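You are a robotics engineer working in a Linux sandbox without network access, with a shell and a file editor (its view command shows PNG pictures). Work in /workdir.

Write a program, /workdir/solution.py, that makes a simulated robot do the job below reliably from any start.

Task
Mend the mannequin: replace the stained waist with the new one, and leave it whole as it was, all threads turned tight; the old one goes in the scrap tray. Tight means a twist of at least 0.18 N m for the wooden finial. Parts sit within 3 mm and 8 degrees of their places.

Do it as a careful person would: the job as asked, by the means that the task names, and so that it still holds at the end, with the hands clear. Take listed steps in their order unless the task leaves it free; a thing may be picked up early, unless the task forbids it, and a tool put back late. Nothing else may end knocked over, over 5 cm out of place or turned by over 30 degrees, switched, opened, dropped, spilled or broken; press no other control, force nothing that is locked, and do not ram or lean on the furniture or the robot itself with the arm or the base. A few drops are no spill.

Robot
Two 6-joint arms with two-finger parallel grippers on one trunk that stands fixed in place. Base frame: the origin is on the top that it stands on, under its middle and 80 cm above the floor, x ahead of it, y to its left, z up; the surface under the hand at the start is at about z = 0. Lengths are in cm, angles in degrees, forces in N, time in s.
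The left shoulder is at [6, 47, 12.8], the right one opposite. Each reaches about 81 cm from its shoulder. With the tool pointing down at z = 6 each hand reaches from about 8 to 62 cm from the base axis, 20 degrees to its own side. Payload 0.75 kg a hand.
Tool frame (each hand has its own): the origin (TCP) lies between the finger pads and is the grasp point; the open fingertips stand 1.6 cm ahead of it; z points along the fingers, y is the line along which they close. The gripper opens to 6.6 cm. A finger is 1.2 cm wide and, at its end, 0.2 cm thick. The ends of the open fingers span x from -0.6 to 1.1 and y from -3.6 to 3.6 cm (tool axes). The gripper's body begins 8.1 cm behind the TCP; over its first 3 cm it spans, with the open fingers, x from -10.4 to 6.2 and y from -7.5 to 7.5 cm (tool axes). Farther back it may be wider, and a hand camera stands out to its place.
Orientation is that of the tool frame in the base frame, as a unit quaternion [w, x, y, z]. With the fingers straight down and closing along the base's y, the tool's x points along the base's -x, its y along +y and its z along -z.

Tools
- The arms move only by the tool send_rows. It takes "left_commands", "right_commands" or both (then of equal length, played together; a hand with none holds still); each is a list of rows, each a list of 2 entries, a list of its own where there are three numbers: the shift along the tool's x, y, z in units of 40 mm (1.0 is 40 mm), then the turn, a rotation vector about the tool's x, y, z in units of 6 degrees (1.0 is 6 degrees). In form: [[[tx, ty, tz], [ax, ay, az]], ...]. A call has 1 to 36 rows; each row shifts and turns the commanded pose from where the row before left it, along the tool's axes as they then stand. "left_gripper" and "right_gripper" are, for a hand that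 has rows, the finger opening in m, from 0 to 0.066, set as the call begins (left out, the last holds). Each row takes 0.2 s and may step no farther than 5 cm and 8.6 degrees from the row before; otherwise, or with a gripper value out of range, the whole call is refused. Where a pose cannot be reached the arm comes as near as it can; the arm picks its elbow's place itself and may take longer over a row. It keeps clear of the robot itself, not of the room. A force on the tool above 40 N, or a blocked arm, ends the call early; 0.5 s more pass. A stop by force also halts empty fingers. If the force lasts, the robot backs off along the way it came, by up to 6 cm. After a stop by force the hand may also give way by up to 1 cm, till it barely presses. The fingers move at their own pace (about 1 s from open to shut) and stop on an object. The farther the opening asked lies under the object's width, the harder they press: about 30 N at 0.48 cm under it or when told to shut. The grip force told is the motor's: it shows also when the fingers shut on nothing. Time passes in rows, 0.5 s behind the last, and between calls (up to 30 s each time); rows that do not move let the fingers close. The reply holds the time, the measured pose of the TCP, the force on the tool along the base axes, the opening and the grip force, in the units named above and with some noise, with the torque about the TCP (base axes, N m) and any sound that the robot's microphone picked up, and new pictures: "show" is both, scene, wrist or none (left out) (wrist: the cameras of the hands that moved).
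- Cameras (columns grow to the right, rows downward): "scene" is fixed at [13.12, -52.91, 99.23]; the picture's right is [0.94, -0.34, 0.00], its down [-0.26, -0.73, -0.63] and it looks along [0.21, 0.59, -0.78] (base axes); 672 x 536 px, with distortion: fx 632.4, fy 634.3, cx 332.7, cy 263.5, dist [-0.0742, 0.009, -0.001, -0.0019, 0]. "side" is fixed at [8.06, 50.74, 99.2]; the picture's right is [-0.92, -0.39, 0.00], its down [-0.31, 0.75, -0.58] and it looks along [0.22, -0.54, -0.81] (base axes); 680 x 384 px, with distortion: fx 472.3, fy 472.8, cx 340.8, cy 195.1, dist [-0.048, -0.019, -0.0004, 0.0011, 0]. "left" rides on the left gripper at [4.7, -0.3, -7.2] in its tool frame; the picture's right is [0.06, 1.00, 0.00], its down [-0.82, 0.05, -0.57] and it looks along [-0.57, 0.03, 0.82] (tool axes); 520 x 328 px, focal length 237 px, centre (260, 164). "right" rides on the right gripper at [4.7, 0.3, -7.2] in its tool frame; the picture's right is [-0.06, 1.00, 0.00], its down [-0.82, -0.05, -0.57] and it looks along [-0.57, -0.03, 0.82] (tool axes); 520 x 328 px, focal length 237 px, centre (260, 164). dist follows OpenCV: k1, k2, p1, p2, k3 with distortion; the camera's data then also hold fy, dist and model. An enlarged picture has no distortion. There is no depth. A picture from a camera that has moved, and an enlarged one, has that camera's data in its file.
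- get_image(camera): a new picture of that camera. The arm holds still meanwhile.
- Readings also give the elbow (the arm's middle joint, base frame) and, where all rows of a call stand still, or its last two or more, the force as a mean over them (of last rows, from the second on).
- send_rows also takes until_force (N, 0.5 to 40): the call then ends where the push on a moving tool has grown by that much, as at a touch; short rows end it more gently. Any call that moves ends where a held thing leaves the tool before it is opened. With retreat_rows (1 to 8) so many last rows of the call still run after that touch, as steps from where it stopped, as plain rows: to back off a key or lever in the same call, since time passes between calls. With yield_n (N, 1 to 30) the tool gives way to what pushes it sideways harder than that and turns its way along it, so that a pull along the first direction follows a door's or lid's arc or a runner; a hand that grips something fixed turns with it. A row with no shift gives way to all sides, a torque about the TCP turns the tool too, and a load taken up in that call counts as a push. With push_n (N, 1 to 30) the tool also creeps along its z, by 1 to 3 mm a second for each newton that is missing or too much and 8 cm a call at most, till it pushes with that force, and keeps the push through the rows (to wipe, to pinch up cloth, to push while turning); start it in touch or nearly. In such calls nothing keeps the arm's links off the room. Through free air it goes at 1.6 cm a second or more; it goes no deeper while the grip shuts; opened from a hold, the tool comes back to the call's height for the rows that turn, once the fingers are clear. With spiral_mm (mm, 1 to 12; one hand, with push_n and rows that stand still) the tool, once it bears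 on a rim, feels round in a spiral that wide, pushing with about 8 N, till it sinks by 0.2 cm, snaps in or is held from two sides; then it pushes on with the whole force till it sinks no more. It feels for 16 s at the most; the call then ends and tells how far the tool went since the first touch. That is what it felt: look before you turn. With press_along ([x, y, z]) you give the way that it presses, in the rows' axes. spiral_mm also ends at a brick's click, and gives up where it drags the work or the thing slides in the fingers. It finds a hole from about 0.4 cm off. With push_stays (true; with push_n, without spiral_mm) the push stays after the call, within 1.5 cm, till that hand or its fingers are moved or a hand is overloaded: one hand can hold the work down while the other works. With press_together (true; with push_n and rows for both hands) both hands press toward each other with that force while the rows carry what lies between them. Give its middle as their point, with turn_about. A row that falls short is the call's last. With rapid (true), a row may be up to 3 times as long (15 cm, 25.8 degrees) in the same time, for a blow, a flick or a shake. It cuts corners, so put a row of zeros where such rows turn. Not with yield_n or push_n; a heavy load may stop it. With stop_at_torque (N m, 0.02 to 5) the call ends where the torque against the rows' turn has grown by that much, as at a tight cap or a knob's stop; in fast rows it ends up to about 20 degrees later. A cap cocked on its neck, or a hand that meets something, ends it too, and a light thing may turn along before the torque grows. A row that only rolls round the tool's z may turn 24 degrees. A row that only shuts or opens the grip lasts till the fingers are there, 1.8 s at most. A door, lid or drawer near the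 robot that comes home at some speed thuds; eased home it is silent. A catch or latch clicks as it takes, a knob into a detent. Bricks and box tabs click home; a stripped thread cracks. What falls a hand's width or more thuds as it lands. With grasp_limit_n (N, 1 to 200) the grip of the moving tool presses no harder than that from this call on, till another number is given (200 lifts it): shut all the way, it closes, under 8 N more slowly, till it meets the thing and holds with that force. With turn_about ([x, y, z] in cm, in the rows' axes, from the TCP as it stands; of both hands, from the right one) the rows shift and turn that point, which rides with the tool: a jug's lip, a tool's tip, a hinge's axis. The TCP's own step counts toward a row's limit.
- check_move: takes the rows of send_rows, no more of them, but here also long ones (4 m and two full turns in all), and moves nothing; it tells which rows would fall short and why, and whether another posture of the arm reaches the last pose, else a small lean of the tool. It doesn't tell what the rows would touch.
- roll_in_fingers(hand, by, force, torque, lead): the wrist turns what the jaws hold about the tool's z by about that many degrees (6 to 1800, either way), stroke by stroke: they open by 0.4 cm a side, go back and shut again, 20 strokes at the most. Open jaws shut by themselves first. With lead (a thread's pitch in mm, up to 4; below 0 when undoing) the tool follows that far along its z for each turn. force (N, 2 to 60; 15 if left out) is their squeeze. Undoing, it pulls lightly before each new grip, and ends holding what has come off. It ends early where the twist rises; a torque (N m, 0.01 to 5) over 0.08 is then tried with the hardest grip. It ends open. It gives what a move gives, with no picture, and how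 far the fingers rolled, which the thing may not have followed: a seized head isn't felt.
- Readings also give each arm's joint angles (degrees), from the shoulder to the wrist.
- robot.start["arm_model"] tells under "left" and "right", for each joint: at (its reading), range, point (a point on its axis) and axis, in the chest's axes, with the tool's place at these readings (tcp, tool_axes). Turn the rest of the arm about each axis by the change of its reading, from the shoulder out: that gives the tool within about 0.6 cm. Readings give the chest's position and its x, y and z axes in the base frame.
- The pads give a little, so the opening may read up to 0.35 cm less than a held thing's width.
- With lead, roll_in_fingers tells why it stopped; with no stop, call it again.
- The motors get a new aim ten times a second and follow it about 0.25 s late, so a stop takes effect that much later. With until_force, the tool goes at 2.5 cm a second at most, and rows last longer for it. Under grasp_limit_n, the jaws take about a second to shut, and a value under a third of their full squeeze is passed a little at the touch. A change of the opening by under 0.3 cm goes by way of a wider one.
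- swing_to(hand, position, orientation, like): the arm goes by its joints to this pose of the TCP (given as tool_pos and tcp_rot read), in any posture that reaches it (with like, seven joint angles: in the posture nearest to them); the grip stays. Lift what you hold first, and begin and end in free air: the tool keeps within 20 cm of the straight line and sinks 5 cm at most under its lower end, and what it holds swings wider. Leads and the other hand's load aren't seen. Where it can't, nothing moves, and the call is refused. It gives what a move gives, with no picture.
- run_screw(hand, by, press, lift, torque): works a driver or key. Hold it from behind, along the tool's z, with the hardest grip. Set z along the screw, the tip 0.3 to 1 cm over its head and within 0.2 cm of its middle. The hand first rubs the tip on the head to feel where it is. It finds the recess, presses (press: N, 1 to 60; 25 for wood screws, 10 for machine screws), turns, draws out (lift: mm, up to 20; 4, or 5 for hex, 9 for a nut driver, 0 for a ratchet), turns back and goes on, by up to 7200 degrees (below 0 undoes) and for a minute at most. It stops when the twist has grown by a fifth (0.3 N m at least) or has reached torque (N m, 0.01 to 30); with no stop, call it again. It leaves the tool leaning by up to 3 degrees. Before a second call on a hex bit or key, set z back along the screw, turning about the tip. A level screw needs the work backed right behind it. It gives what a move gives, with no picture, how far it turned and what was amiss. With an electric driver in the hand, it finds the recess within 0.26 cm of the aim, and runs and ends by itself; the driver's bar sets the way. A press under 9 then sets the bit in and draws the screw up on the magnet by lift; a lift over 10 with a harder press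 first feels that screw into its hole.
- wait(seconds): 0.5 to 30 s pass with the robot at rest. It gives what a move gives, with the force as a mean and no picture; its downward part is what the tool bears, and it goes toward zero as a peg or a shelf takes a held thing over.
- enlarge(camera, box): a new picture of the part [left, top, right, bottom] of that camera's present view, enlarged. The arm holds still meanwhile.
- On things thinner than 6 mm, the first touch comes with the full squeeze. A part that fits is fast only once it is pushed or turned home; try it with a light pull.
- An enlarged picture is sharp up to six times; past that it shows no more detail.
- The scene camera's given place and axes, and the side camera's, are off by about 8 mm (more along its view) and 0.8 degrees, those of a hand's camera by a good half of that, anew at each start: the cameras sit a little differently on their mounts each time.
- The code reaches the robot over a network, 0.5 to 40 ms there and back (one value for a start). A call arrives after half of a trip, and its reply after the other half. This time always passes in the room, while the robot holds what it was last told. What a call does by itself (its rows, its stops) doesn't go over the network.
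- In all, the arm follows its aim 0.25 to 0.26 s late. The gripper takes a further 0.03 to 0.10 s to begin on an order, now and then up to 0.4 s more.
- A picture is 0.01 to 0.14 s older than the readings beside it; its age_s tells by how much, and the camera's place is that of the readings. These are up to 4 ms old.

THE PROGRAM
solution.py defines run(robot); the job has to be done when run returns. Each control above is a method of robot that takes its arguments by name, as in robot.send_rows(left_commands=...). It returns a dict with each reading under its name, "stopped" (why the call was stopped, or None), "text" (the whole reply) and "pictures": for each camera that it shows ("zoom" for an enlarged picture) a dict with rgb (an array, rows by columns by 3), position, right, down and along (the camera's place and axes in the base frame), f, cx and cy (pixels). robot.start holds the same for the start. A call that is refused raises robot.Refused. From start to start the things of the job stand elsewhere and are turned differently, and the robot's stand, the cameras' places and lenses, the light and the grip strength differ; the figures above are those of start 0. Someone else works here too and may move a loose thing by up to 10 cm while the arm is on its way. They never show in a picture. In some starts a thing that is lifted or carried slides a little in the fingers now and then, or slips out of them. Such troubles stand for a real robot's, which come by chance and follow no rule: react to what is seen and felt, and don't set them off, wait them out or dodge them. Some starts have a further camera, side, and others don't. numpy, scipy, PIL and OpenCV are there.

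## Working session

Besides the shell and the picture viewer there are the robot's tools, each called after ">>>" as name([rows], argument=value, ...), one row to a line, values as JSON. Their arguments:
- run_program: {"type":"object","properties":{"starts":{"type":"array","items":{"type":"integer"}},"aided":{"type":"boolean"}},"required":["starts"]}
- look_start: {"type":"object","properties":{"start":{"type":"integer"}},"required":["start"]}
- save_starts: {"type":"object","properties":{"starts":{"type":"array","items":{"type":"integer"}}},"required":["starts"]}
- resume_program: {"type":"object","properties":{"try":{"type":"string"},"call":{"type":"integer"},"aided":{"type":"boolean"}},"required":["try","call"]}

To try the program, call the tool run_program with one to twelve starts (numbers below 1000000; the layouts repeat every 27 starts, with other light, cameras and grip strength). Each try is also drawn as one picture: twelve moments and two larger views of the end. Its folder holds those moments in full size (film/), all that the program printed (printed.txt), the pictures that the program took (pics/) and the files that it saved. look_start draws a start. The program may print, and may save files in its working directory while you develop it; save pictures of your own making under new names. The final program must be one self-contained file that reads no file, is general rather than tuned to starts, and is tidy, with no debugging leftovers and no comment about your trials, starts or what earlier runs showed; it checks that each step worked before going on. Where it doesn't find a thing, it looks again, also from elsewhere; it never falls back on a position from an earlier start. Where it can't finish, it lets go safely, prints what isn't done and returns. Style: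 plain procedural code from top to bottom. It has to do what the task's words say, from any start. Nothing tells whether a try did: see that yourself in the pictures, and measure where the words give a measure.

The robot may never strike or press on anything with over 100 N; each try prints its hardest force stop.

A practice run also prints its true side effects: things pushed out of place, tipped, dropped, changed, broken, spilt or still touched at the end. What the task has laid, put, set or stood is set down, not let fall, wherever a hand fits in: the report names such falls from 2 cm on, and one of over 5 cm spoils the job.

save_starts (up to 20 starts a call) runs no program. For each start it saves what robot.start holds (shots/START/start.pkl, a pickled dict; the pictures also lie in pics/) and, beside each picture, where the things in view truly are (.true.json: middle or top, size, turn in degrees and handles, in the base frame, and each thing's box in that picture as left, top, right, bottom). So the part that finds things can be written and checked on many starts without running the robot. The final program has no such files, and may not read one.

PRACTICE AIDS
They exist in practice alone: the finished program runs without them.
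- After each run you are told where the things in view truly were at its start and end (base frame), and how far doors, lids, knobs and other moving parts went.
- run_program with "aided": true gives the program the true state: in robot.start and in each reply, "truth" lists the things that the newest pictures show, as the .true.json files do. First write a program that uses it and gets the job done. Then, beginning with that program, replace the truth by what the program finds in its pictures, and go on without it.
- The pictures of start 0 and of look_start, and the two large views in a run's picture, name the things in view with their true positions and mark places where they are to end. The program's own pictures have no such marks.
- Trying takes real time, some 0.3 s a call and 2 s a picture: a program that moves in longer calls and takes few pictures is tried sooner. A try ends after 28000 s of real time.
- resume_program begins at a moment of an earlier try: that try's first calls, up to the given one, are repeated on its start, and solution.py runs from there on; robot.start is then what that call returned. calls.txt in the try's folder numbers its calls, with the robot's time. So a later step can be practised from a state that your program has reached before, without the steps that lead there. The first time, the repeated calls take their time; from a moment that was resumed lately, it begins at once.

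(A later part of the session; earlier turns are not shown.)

View /workdir/v/m0.png

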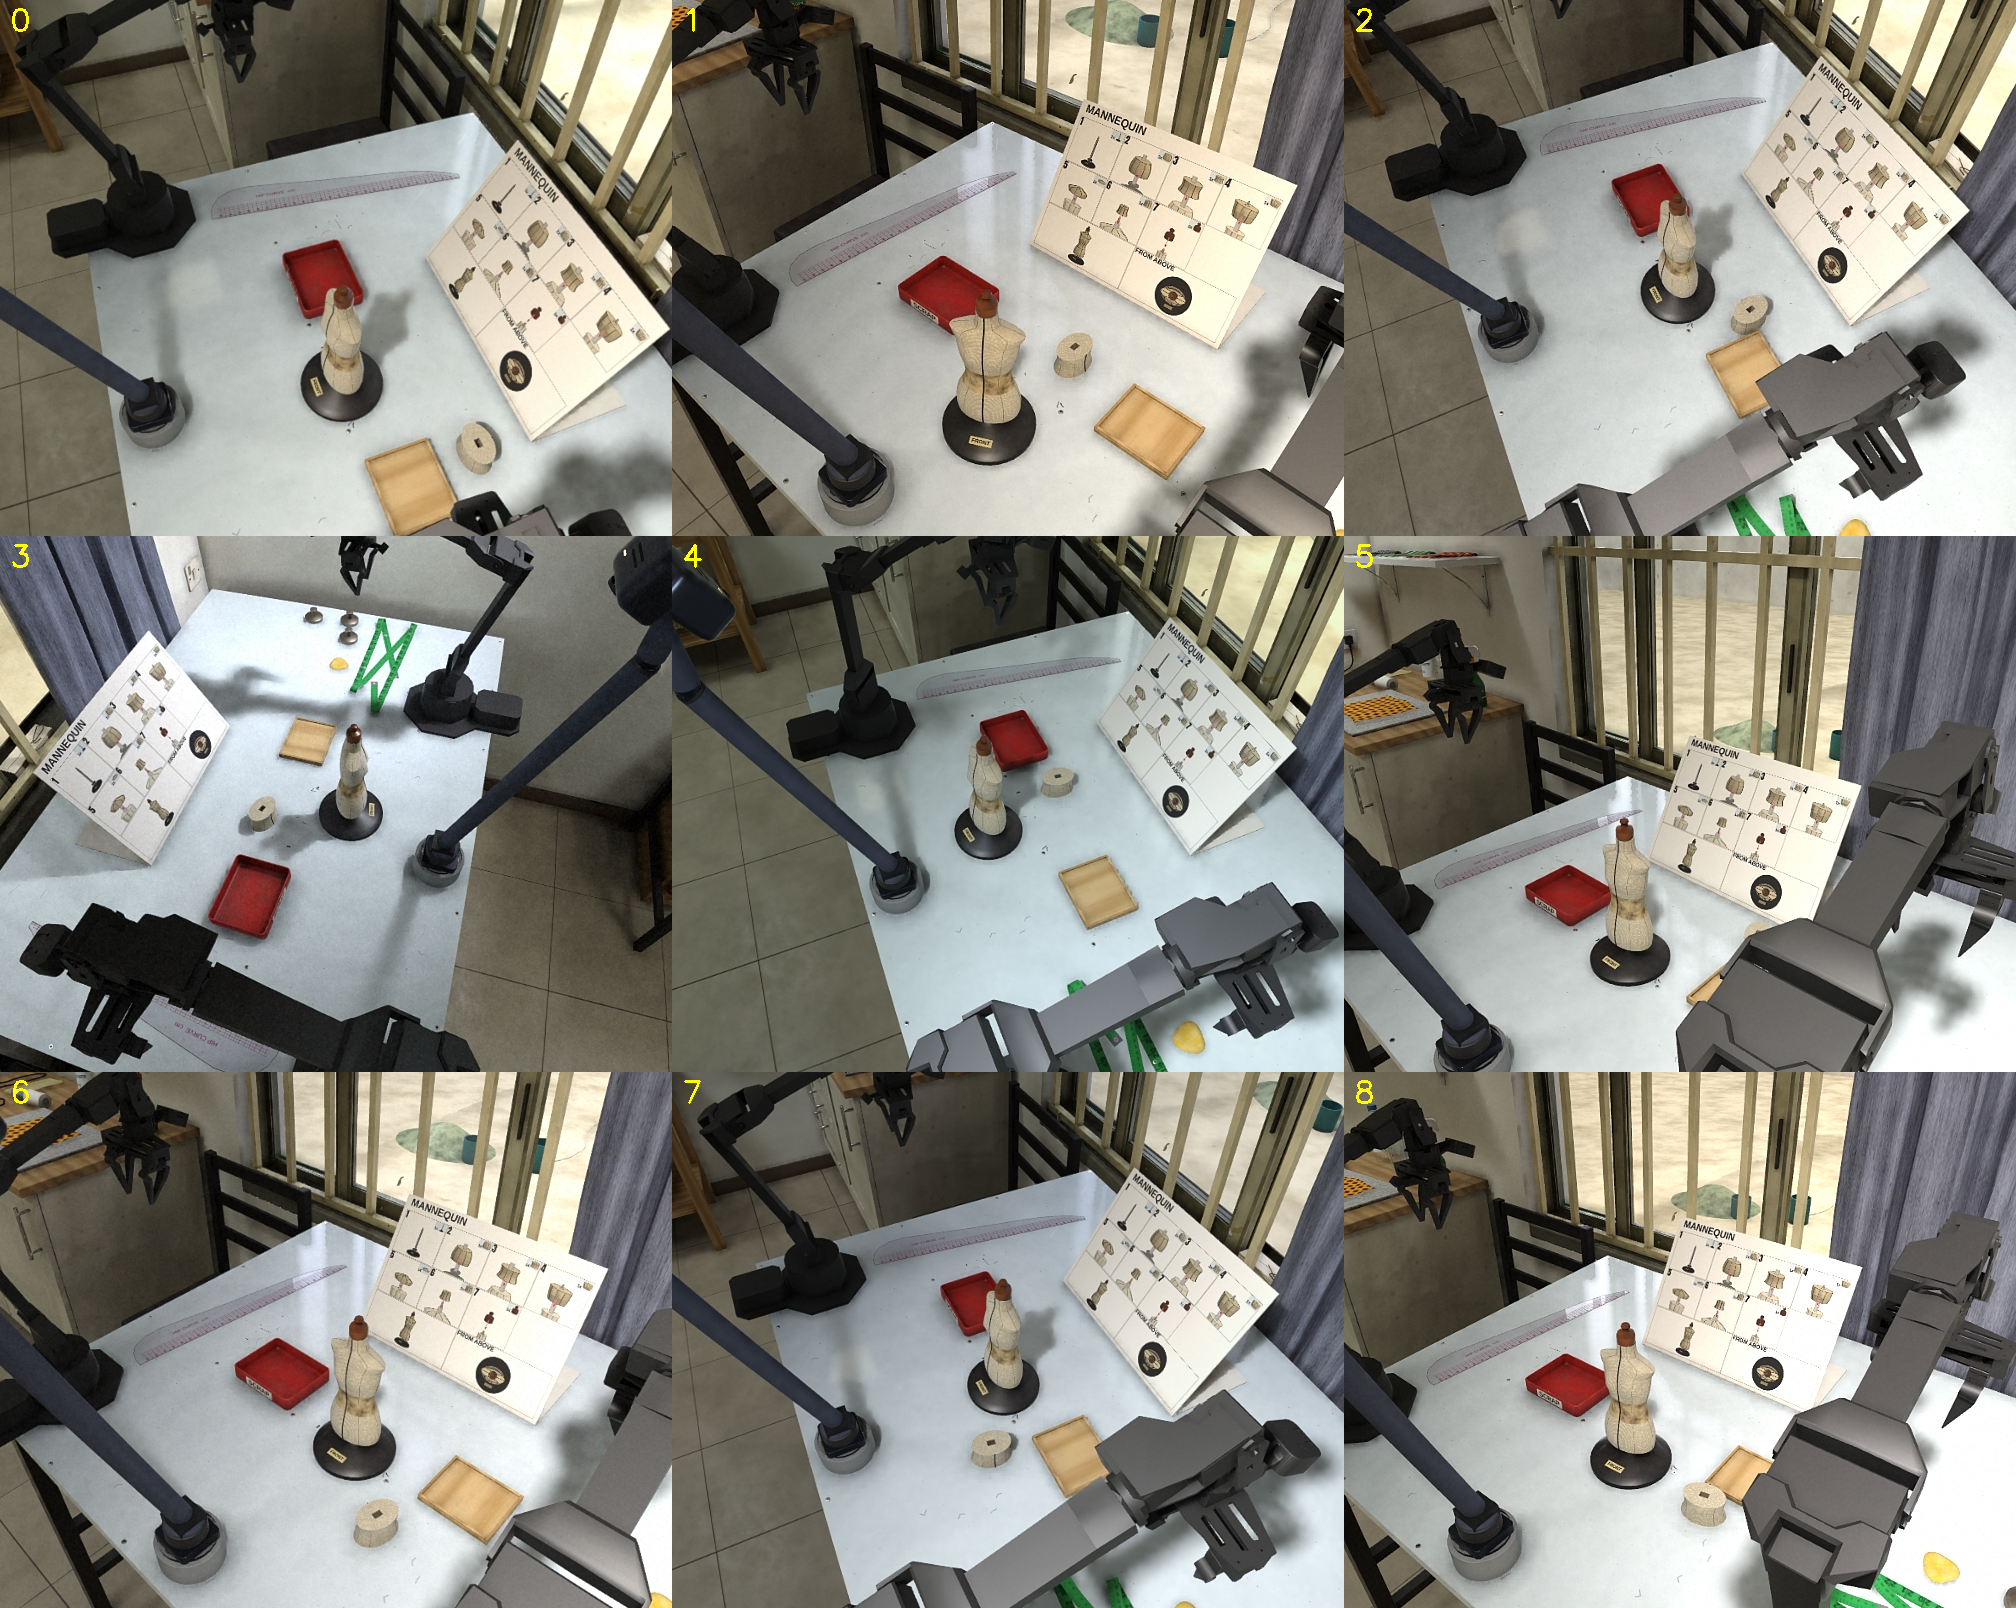

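View /workdir/v/m1.png

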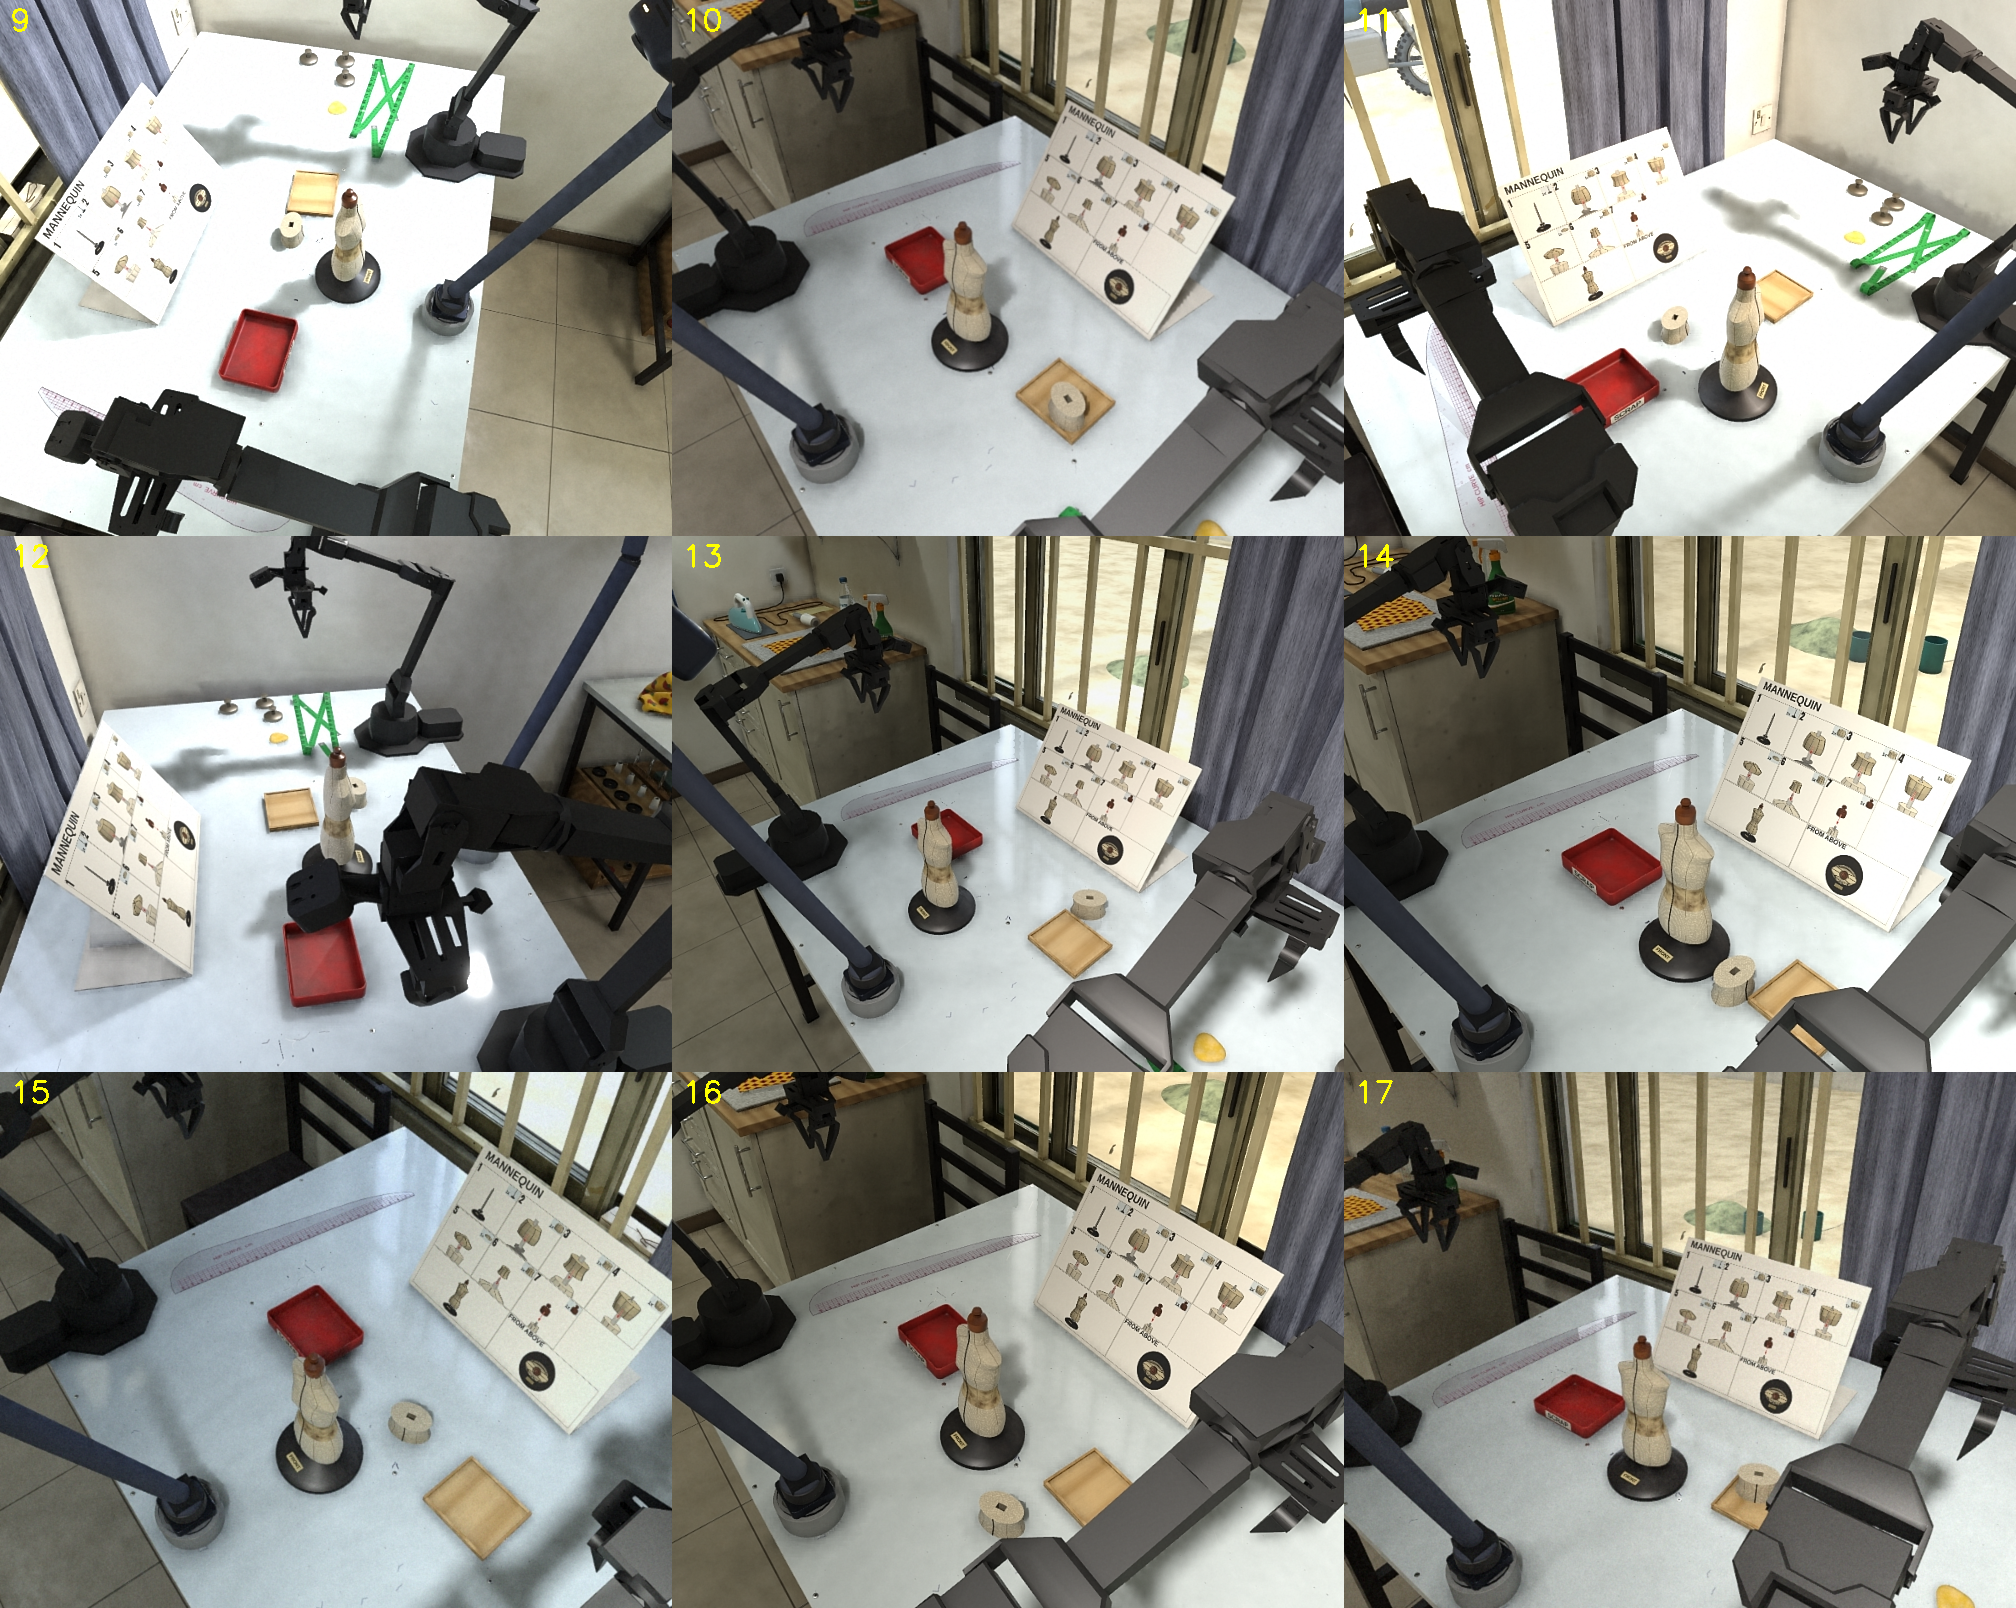

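View /workdir/v/m2.png

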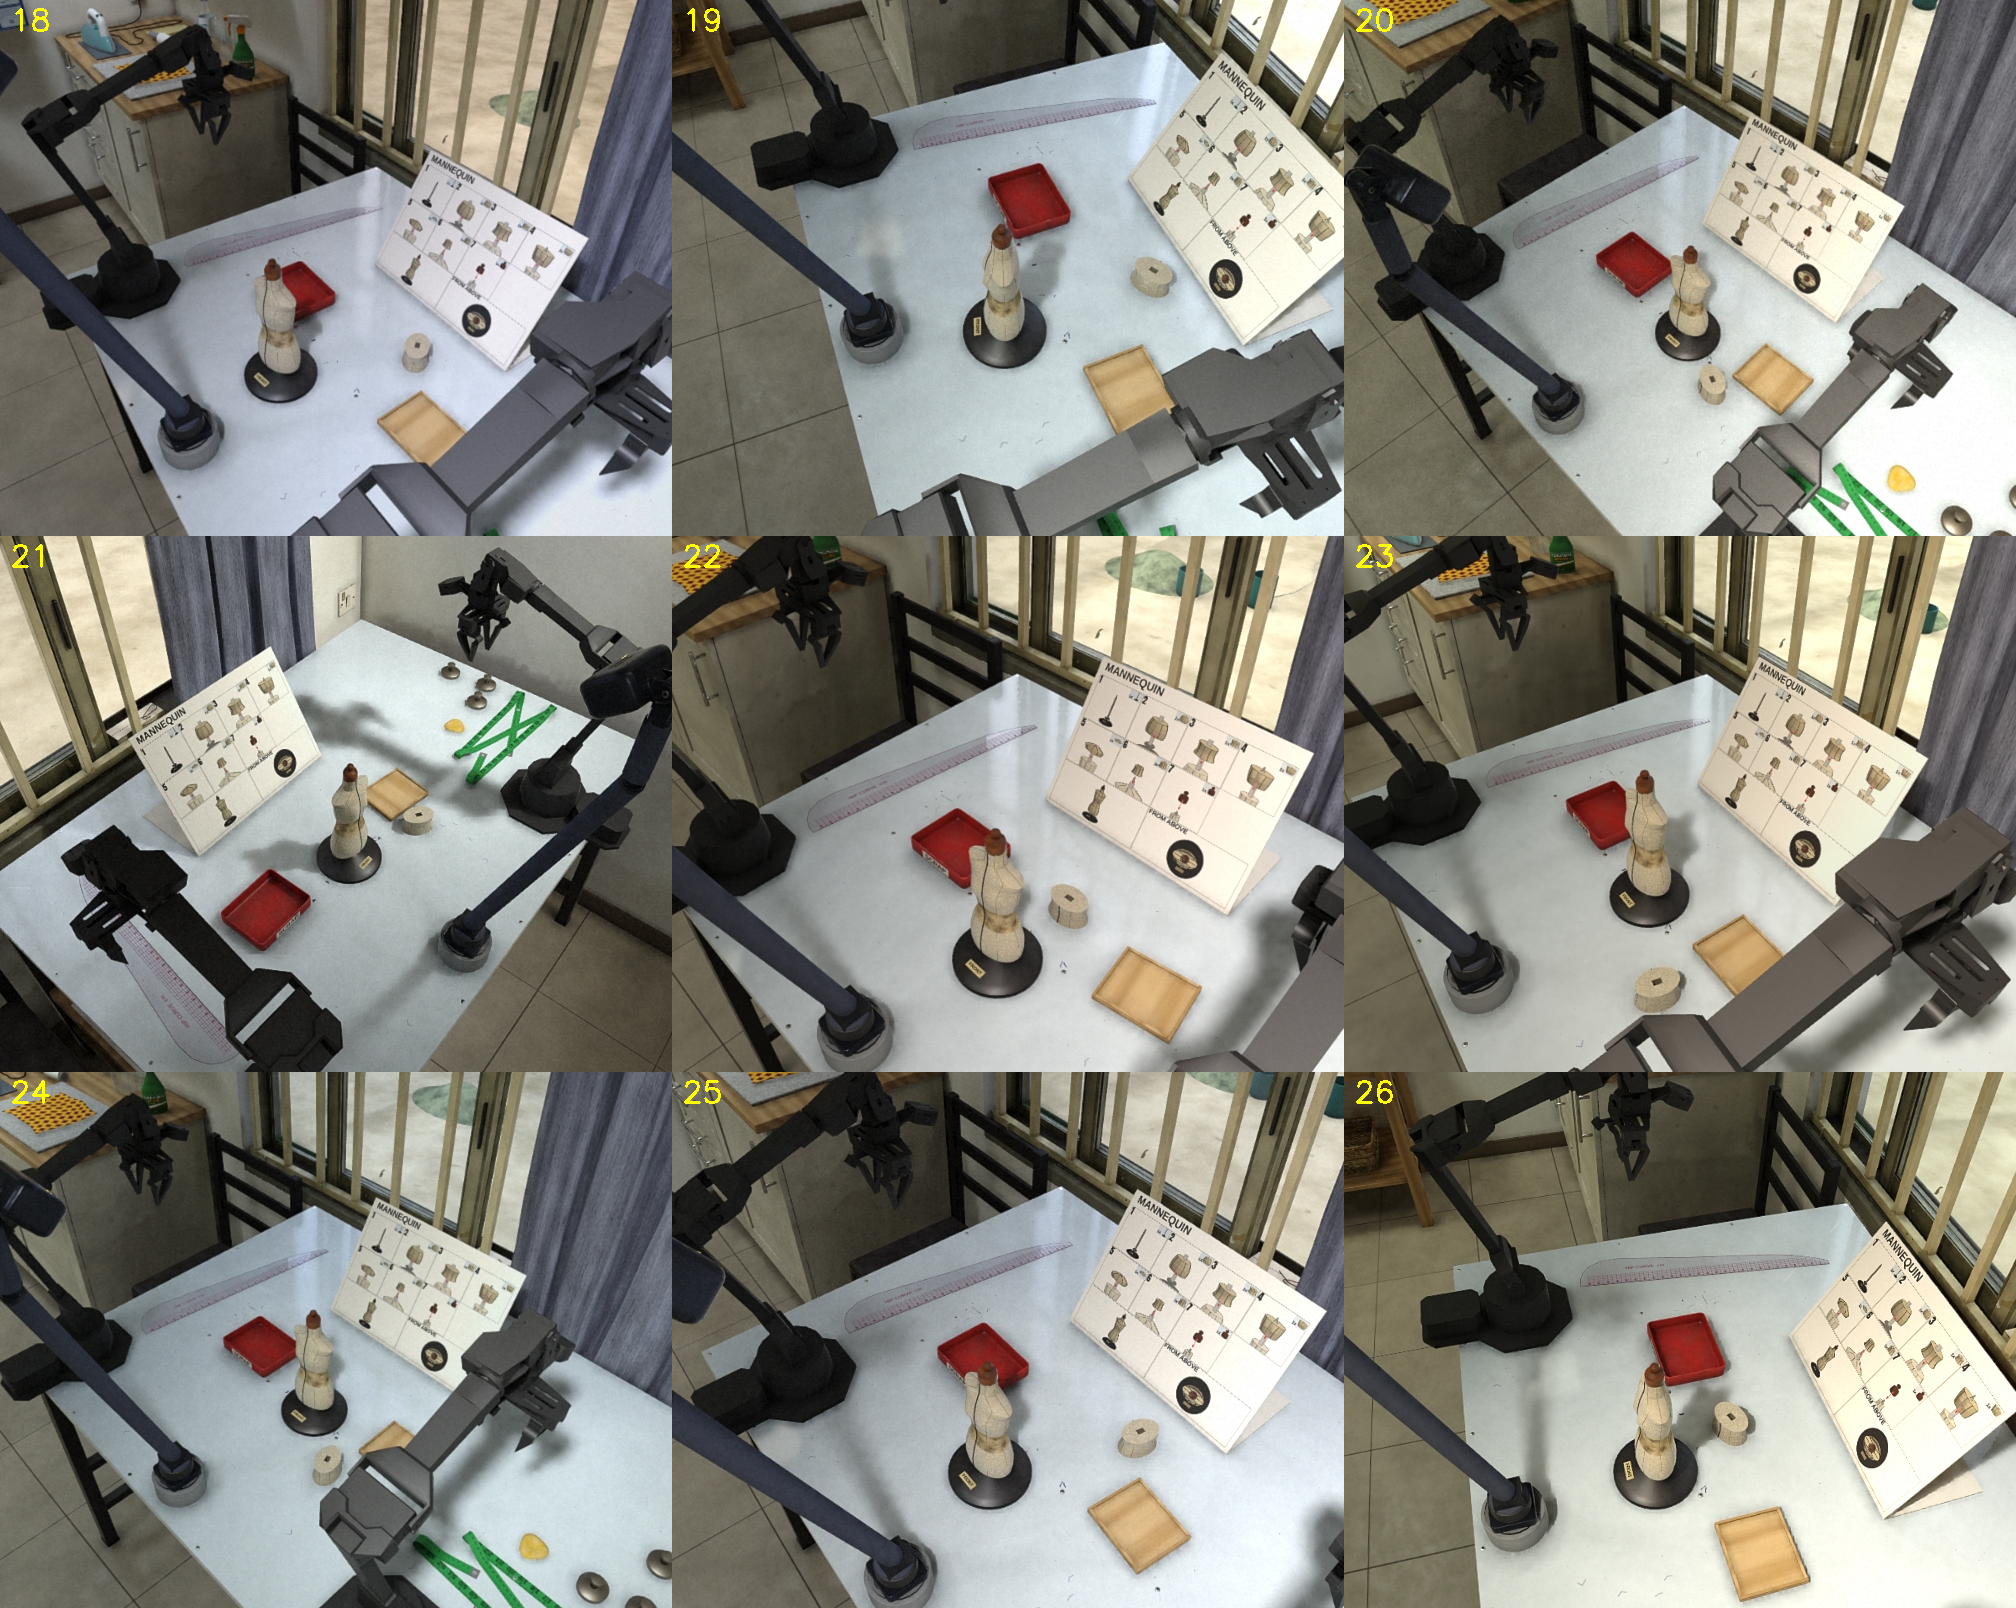

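```bash
cd /workdir; cat > solution.py <<'EOF'
import numpy as np, cv2
def run(robot):
    for i,b in enumerate([[350,90,640,350],[390,110,520,230],[490,140,630,260],[370,170,500,290],[450,200,560,330],[250,280,380,470],[270,280,350,360],[370,320,440,390]]):
        r=robot.enlarge(camera='scene',box=b)
        p=r['pictures']['zoom']
        print({k:(v if k!='rgb' else v.shape) for k,v in p.items()})
        print(list(r.keys()), r['t'])
    print(r['text'])
    print([m for m in dir(robot)])
EOF
```

```text
(no output)
```

>>> run_program(starts=[1], aided=true)

```text
start 1: the program crashed; ended at 0 s after 1 calls; force stops 0; side effects: none; picture: runs/003_start1/film.png
truly, at the start (base frame, cm): mannequin stand middle [20.9, -5.8, 13.0], turned -63.0 degrees; hip section middle [20.9, -5.8, 7.8], turned -63.0 degrees; waist middle [39.3, -7.9, 2.0], turned -3.0 degrees; bust section middle [20.7, -5.9, 17.3], turned -63.0 degrees; shoulder section middle [20.9, -5.8, 21.2], turned -63.0 degrees; neck section middle [20.9, -5.8, 23.7], turned -63.0 degrees; wooden finial middle [20.9, -5.8, 26.5], turned -63.0 degrees; stained waist middle [20.9, -5.8, 12.8], turned -63.0 degrees; scrap tray top [36.0, 18.0, 0.4], turned -90.0 degrees; yellow tailor chalk middle [37.6, -56.2, 0.4], turned -70.0 degrees; green tape measure middle [25.6, -61.0, 0.2], its own corners [[21.7, -54.7, 0.0], [27.1, -51.8, 0.0], [25.3, -52.3, 0.0], [19.9, -55.3, 0.0]], 97% lying open; curved ruler middle [47.7, 42.6, 0.1], turned -97.0 degrees; pattern weight middle [38.0, -68.0, 2.0], turned -90.0 degrees; spare part board middle [36.0, -25.0, 0.7], turned -90.0 degrees; scrap tray middle [36.0, 18.0, 1.5], turned -90.0 degrees; pattern weight middle [40.0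, -76.5, 2.0], turned -90.0 degrees
truly, at the end (base frame, cm): mannequin stand middle [20.9, -5.8, 13.0], turned -63.0 degrees; hip section middle [20.9, -5.8, 7.8], turned -63.0 degrees; waist middle [39.3, -7.9, 2.0], turned -3.0 degrees; bust section middle [20.7, -5.9, 17.3], turned -63.0 degrees; shoulder section middle [20.9, -5.8, 21.2], turned -63.0 degrees; neck section middle [20.9, -5.8, 23.7], turned -63.0 degrees; wooden finial middle [20.9, -5.8, 26.5], turned -63.0 degrees; stained waist middle [20.9, -5.8, 12.8], turned -63.0 degrees; scrap tray top [36.0, 18.0, 0.4], turned -90.0 degrees; yellow tailor chalk middle [37.6, -56.2, 0.4], turned -70.0 degrees; green tape measure middle [25.6, -61.0, 0.2], its own corners [[21.7, -54.7, 0.0], [27.1, -51.8, 0.0], [25.3, -52.3, 0.0], [19.9, -55.3, 0.0]], 97% lying open; curved ruler middle [47.7, 42.6, 0.1], turned -97.0 degrees; pattern weight middle [38.0, -68.0, 2.0], turned -90.0 degrees; spare part board middle [36.0, -25.0, 0.7], turned -90.0 degrees; scrap tray middle [36.0, 18.0, 1.5], turned -90.0 degrees; pattern weight middle [40.0, -76.5, 2.0], turned -90.0 degrees
{'position': array([-23.18, -47.37,  87.24]), 'right': array([ 0.6684, -0.7438,  0.    ]), 'down': array([-0.4969, -0.4466, -0.7441]), 'along': array([ 0.5534,  0.4974, -0.6681]), 'f': 1360.8, 'cx': -1.1, 'cy': 358.6, 'age_s': 0.128, 'rgb': (538, 672, 3)}
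Traceback (most recent call last):
  File "solution.py", line 7, in run
    print(list(r.keys()), r['t'])
                          ~^^^^^
KeyError: 't'
```

```bash
cd /workdir; sed -i "s/, r\['t'\])/)/" solution.py; ls runs/003_start1 runs/003_start1/*
```

```text
runs/003_start1/calls.txt
runs/003_start1/film.png
runs/003_start1/printed.txt
runs/003_start1/solution.py

runs/003_start1:
calls.txt
film
film.png
pics
printed.txt
solution.py

runs/003_start1/film:
00_0s.png
01_0s.png
02_0s.png
03_0s.png
04_0s.png
05_0s.png
06_0s.png
07_0s.png
08_0s.png
09_0s.png
10_0s.png
11_0s.png

runs/003_start1/pics:
000_left.json
000_left.png
000_right.json
000_right.png
000_scene.json
000_scene.png
000_side.json
000_side.png
001_zoom.json
001_zoom.png
```

>>> run_program(starts=[1], aided=true)

```text
start 1: the program ran to its end; ended at 0 s after 8 calls; force stops 0; side effects: none; picture: runs/004_start1/film.png
truly, at the start (base frame, cm): mannequin stand middle [20.9, -5.8, 13.0], turned -63.0 degrees; hip section middle [20.9, -5.8, 7.8], turned -63.0 degrees; waist middle [39.3, -7.9, 2.0], turned -3.0 degrees; bust section middle [20.7, -5.9, 17.3], turned -63.0 degrees; shoulder section middle [20.9, -5.8, 21.2], turned -63.0 degrees; neck section middle [20.9, -5.8, 23.7], turned -63.0 degrees; wooden finial middle [20.9, -5.8, 26.5], turned -63.0 degrees; stained waist middle [20.9, -5.8, 12.8], turned -63.0 degrees; scrap tray top [36.0, 18.0, 0.4], turned -90.0 degrees; yellow tailor chalk middle [37.6, -56.2, 0.4], turned -70.0 degrees; green tape measure middle [25.6, -61.0, 0.2], its own corners [[21.7, -54.7, 0.0], [27.1, -51.8, 0.0], [25.3, -52.3, 0.0], [19.9, -55.3, 0.0]], 97% lying open; curved ruler middle [47.7, 42.6, 0.1], turned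 -97.0 degrees; pattern weight middle [38.0, -68.0, 2.0], turned -90.0 degrees; spare part board middle [36.0, -25.0, 0.7], turned -90.0 degrees; scrap tray middle [36.0, 18.0, 1.5], turned -90.0 degrees; pattern weight middle [40.0, -76.5, 2.0], turned -90.0 degrees
truly, at the end (base frame, cm): mannequin stand middle [20.9, -5.8, 13.0], turned -63.0 degrees; hip section middle [20.9, -5.8, 7.8], turned -63.0 degrees; waist middle [39.3, -7.9, 2.0], turned -3.0 degrees; bust section middle [20.7, -5.9, 17.3], turned -63.0 degrees; shoulder section middle [20.9, -5.8, 21.2], turned -63.0 degrees; neck section middle [20.9, -5.8, 23.7], turned -63.0 degrees; wooden finial middle [20.9, -5.8, 26.5], turned -63.0 degrees; stained waist middle [20.9, -5.8, 12.8], turned -63.0 degrees; scrap tray top [36.0, 18.0, 0.4], turned -90.0 degrees; yellow tailor chalk middle [37.6, -56.2, 0.4], turned -70.0 degrees; green tape measure middle [25.6, -61.0, 0.2], its own corners [[21.7, -54.7, 0.0], [27.1, -51.8, 0.0], [25.3, -52.3, 0.0], [19.9, -55.3, 0.0]], 97% lying open; curved ruler middle [47.7, 42.6, 0.1], turned -97.0 degrees; pattern weight middle [38.0, -68.0, 2.0], turned -90.0 degrees; spare part board middle [36.0, -25.0, 0.7], turned -90.0 degrees; scrap tray middle [36.0, 18.0, 1.5], turned -90.0 degrees; pattern weight middle [40.0, -76.5, 2.0], turned -90.0 degrees
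'down': array([-0.4969, -0.4466, -0.7441]), 'along': array([ 0.5534,  0.4974, -0.6681]), 'f': 2954.6, 'cx': -681.2, 'cy': 552.4, 'age_s': 0.098, 'rgb': (538, 672, 3)}
['stopped', 'text', '4.41 times; it has an f, cx and cy of its own', 'truth', 'pictures']
{'position': array([-23.18, -47.37,  87.24]), 'right': array([ 0.6684, -0.7438,  0.    ]), 'down': array([-0.4969, -0.4466, -0.7441]), 'along': array([ 0.5534,  0.4974, -0.6681]), 'f': 2991.8, 'cx': -123.7, 'cy': 418.7, 'age_s': 0.128, 'rgb': (538, 672, 3)}
['stopped', 'text', '4.46 times; it has an f, cx and cy of its own', 'truth', 'pictures']
{'position': array([-23.18, -47.37,  87.24]), 'right': array([ 0.6684, -0.7438,  0.    ]), 'down': array([-0.4969, -0.4466, -0.7441]), 'along': array([ 0.5534,  0.4974, -0.6681]), 'f': 2749.6, 'cx': -377.4, 'cy': 262.1, 'age_s': 0.125, 'rgb': (538, 672, 3)}
['stopped', 'text', '4.10 times; it has an f, cx and cy of its own', 'truth', 'pictures']
{'position': array([-23.18, -47.37,  87.24]), 'right': array([ 0.6684, -0.7438,  0.    ]), 'down': array([-0.4969, -0.4466, -0.7441]), 'along': array([ 0.5534,  0.4974, -0.6681]), 'f': 1883.9, 'cx': 385.7, 'cy': -46.3, 'age_s': 0.111, 'rgb': (538, 672, 3)}
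['stopped', 'text', '2.81 times; it has an f, cx and cy of its own', 'truth', 'pictures']
{'position': array([-23.18, -47.37,  87.24]), 'right': array([ 0.6684, -0.7438,  0.    ]), 'down': array([-0.4969, -0.4466, -0.7441]), 'along': array([ 0.5534,  0.4974, -0.6681]), 'f': 4503.5, 'cx': 488.7, 'cy': -110.4, 'age_s': 0.118, 'rgb': (538, 672, 3)}
['stopped', 'text', '6.72 times; it has an f, cx and cy of its own', 'truth', 'pictures']
{'position': array([-23.18, -47.37,  87.24]), 'right': array([ 0.6684, -0.7438,  0.    ]), 'down': array([-0.4969, -0.4466, -0.7441]), 'along': array([ 0.5534,  0.4974, -0.6681]), 'f': 5117.6, 'cx': -219.1, 'cy': -431.0, 'age_s': 0.115, 'rgb': (538, 672, 3)}
['stopped', 'text', '7.64 times; it has an f, cx and cy of its own', 'truth', 'pictures']
7.64 times; it has an f, cx and cy of its own
['Refused', '__class__', '__delattr__', '__dict__', '__dir__', '__doc__', '__eq__', '__firstlineno__', '__format__', '__ge__', '__getattr__', '__getattribute__', '__getstate__', '__gt__', '__hash__', '__init__', '__init_subclass__', '__le__', '__lt__', '__module__', '__ne__', '__new__', '__reduce__', '__reduce_ex__', '__repr__', '__setattr__', '__sizeof__', '__static_attributes__', '__str__', '__subclasshook__', '__weakref__', '_answer', '_n', 'start']
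```

```bash
cd /workdir; cat > mont.py <<'EOF'
import sys,cv2,numpy as np,os
def mont(files,out,cols=3,w=None,labels=None):
    ims=[cv2.imread(f) if isinstance(f,str) else f for f in files]
    W=w or max(i.shape[1] for i in ims)
    ims=[cv2.resize(i,(W,int(i.shape[0]*W/i.shape[1])),interpolation=cv2.INTER_AREA if W<i.shape[1] else cv2.INTER_CUBIC) for i in ims]
    H=max(i.shape[0] for i in ims)
    o=[]
    for k,(f,i) in enumerate(zip(files,ims)):
        c=np.zeros((H,W,3),np.uint8); c[:i.shape[0]]=i
        l=labels[k] if labels else (os.path.basename(f) if isinstance(f,str) else '')
        cv2.putText(c,l,(5,16),0,.5,(0,255,255),1); o.append(c)
    while len(o)%cols: o.append(np.zeros((H,W,3),np.uint8))
    cv2.imwrite(out,np.vstack([np.hstack(o[j:j+cols]) for j in range(0,len(o),cols)]))
if __name__=='__main__':
    mont(sys.argv[4:],sys.argv[1],int(sys.argv[2]),int(sys.argv[3]) or None)
EOF
python3 mont.py v/a.png 2 0 runs/004_start1/pics/00[2-5]_zoom.png; python3 mont.py v/b.png 3 0 runs/004_start1/pics/00[6-8]_zoom.png
```

```text
(no output)
```

View /workdir/v/a.png

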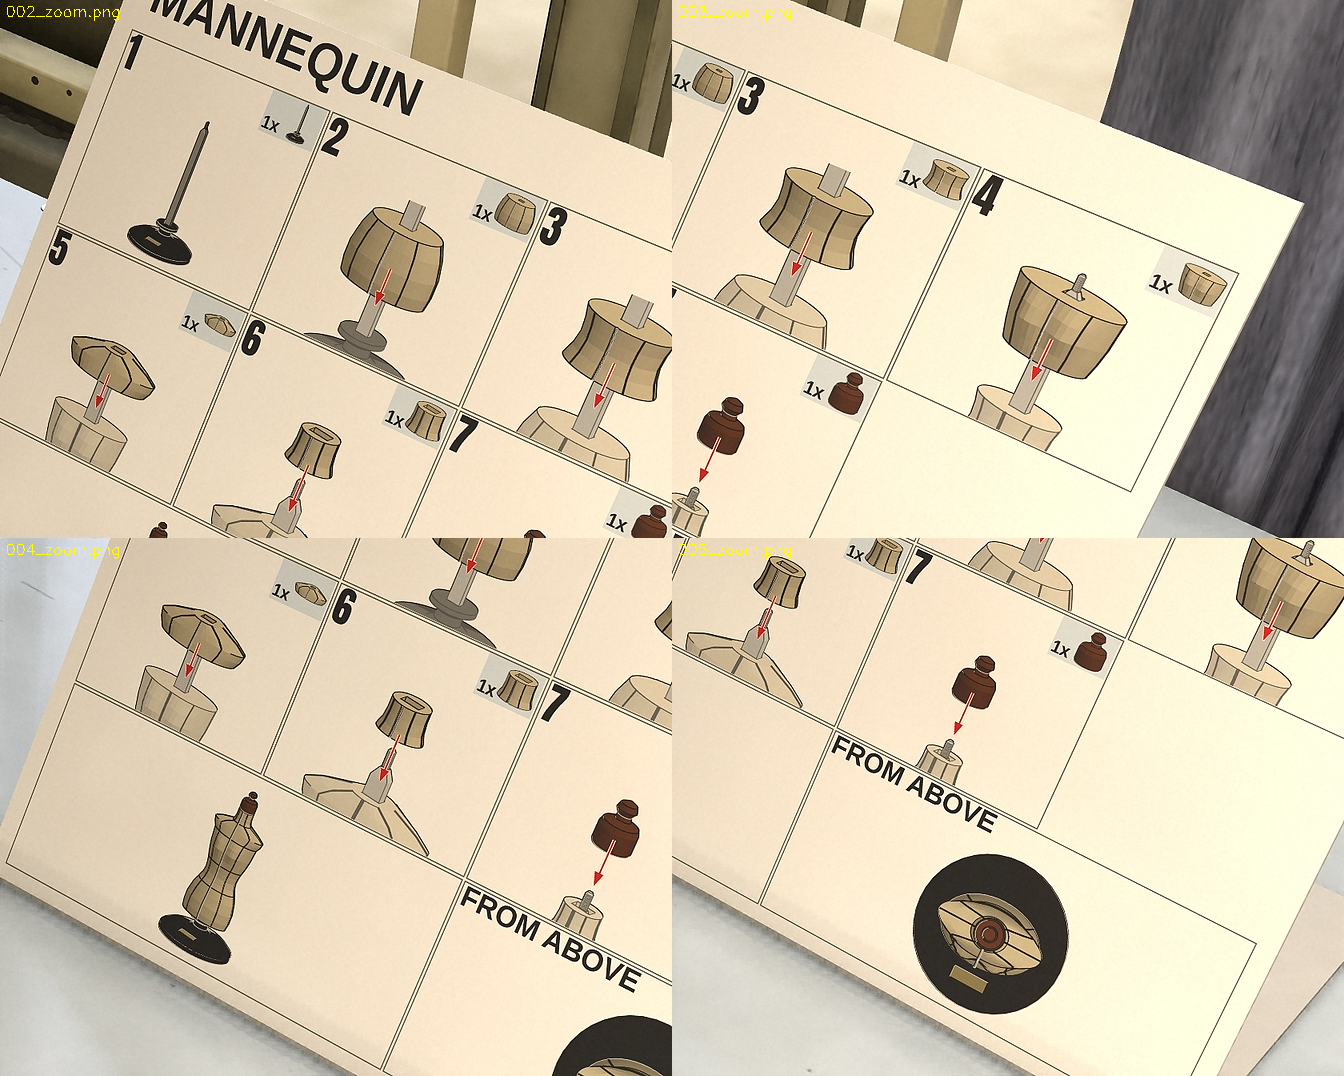

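View /workdir/v/b.png

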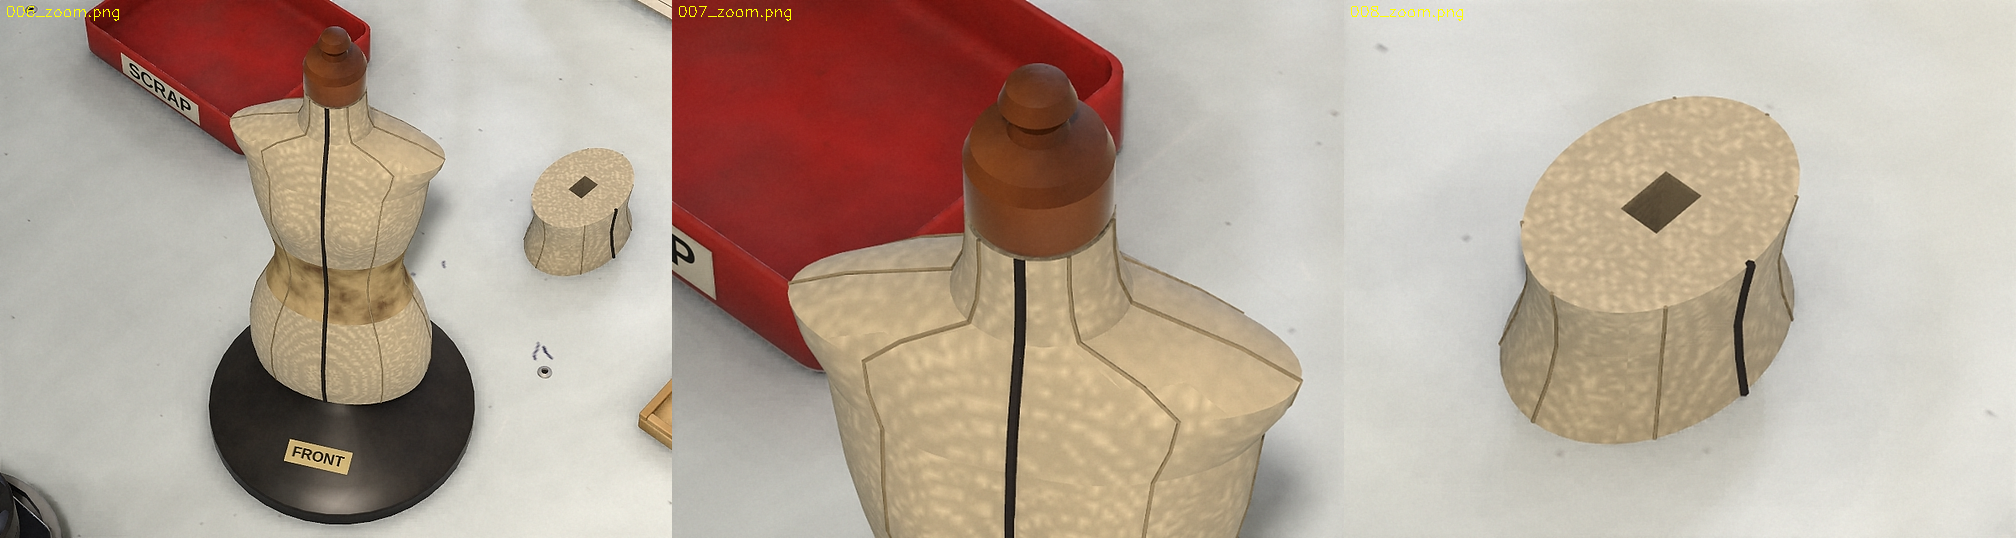

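```bash
cd /workdir; mkdir -p dev; cat > dev/xlib.py <<'EOF'
import numpy as np, cv2, pickle, time
from scipy.spatial.transform import Rotation as Rot
np.set_printoptions(precision=2, suppress=True, linewidth=170)
S={}
LOG=[]
def unit(v): v=np.asarray(v,float); return v/np.linalg.norm(v)
def rv(v): return Rot.from_rotvec(np.radians(v)).as_matrix()
def rlog(R): return np.degrees(Rot.from_matrix(R).as_rotvec())
def q2R(q): return Rot.from_quat([q[1],q[2],q[3],q[0]]).as_matrix()
def R2q(R):
    q=Rot.from_matrix(R).as_quat(); return [float(q[3]),float(q[0]),float(q[1]),float(q[2])]
def toolR(az,lean,roll=0):
    return rv([0,0,az])@rv([0,-lean,0])@np.diag([-1.,1,-1])@rv([0,0,roll])
def note(r,tag=''):
    if 'right_tool_pos' in r or 'left_tool_pos' in r: S['r']={**S.get('r',{}),**r}
    LOG.append((tag,{k:v for k,v in r.items() if k!='pictures'},{c:{a:b for a,b in p.items() if a!='rgb'} for c,p in (r.get('pictures') or {}).items()},{h:S.get(h) for h in('left','right')}))
    return r
def meas(h): return np.array(S['r'][h+'_tool_pos']),q2R(S['r'][h+'_tcp_rot'])
def init(robot):
    S['robot']=robot; note(robot.start,'start')
    for h in('left','right'): S[h]=meas(h)
def save(): pickle.dump(LOG,open('log.pkl','wb'))
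def rows(p0,R0,p1,R1,step=3.,ang=6.,n=None):
    w=rlog(R0.T@R1); d=np.asarray(p1)-p0
    n=n or int(max(1,np.ceil(np.linalg.norm(d)/step),np.ceil(np.linalg.norm(w)/ang)))
    out=[];R=R0
    for i in range(n):
        out.append([list(map(float,R.T@d/n/4)),list(map(float,w/n/6))]); R=R@rv(w/n)
    return out
def show(h,tag=''):
    r=S['r'];p,R=meas(h)
    print(tag,'t',r['t'],'p',p,'dp',p-S[h][0],'dR',rlog(R@S[h][1].T),'F',r[h+'_contact_force'],'T',r[h+'_ft_torque'],'g',r[h+'_grip_width'],r[h+'_gripper_force'],'q',r[h+'_joint angles'],r['stopped'] or '')
def move(h,p,R=None,grip=None,step=3.,ang=6.,n=None,tail=0,tag='',**kw):
    p=np.asarray(p,float); R=S[h][1] if R is None else R
    rs=rows(*S[h],p,R,step,ang,n)+[[[0,0,0],[0,0,0]]]*tail
    if grip is not None: kw[h+'_gripper']=grip/100
    S[h]=(p,R)
    for i in range(0,len(rs),36):
        r=note(S['robot'].send_rows(**{h+'_commands':rs[i:i+36]},**kw),tag)
        if r['stopped']: break
    show(h,tag)
    return r
def swing(h,p,R,tag='',**kw):
    r=note(S['robot'].swing_to(hand=h,position=list(map(float,p)),orientation=R2q(R),**kw),tag)
    S[h]=(np.asarray(p,float),R); show(h,'swing '+tag); return r
def pic(c,tag=''): 
    r=note(S['robot'].get_image(camera=c),tag); return r['pictures'][c]
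def proj(c,P):
    P=np.asarray(P,float)-c['position']; x=P@c['right'];y=P@c['down'];z=P@c['along']
    x=x/z;y=y/z
    if 'dist' in c:
        k1,k2,p1,p2,k3=c['dist'];r2=x*x+y*y;k=1+k1*r2+k2*r2*r2
        x,y=x*k+2*p1*x*y+p2*(r2+2*x*x),y*k+p1*(r2+2*y*y)+2*p2*x*y
    return np.stack([c['cx']+c['f']*x,c['cy']+c.get('fy',c['f'])*y],-1)
def zoom(cam,P,rad,tag=''):
    c=S['robot'].start['pictures'][cam]; u=proj(c,P); s=rad*c['f']/np.linalg.norm(np.asarray(P)-c['position'])
    H,W=c['rgb'].shape[:2]
    b=[max(0,u[0]-s),max(0,u[1]-s),min(W,u[0]+s),min(H,u[1]+s)]
    return note(S['robot'].enlarge(camera=cam,box=[int(x) for x in b]),tag)['pictures']['zoom']
def truth(name=None,r=None):
    T={t['name']:t for t in (r or LOG[-1][1])['truth'] if 'centre' in t} if isinstance((r or LOG[-1][1])['truth'],list) else {t['name']:t for t in (r or LOG[-1][1])['truth']['things'] if 'centre' in t}
    return T if name is None else T.get(name)
PARTS=['mannequin stand','hip section','stained waist','waist','bust section','shoulder section','neck section','wooden finial']
def tell(names=PARTS):
    T=truth(); print('   TRUE',' | '.join('%s %s y%s t%s'%(n.split()[0][:5],T[n]['centre'],T[n]['yaw'],T[n]['tilt']) for n in names if n in T))
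EOF
cat > dev/e1.py <<'EOF'
def run(robot):
    init(robot); tell()
    m=np.array(truth('mannequin stand')['centre']); 
    h='right'
    p,R=S[h]
    for i in range(3):
        r=move(h,p+[15,5,0],tag='out'); r=move(h,p,tag='back')
    print(r['text'])
    move(h,p,tail=3,tag='still')
    # side views of the mannequin
    for az,d in [(90,12),(60,12),(30,12)]:
        u=np.array([np.cos(np.radians(az)),np.sin(np.radians(az)),0])
        P=np.array([m[0],m[1],20])-u*d
        move(h,P+[0,0,6],toolR(az,60)); move(h,P,tag='view'); pic(h)
        note(robot.enlarge(camera=h,box=[130,0,390,164]))
        note(robot.enlarge(camera=h,box=[130,130,390,294]))
        zoom('scene',P-u*6+[0,0,3],16); zoom('side',P-u*6+[0,0,3],16)
    tell()
    save()
EOF
cat dev/xlib.py dev/e1.py > solution.py
```

```text
(no output)
```

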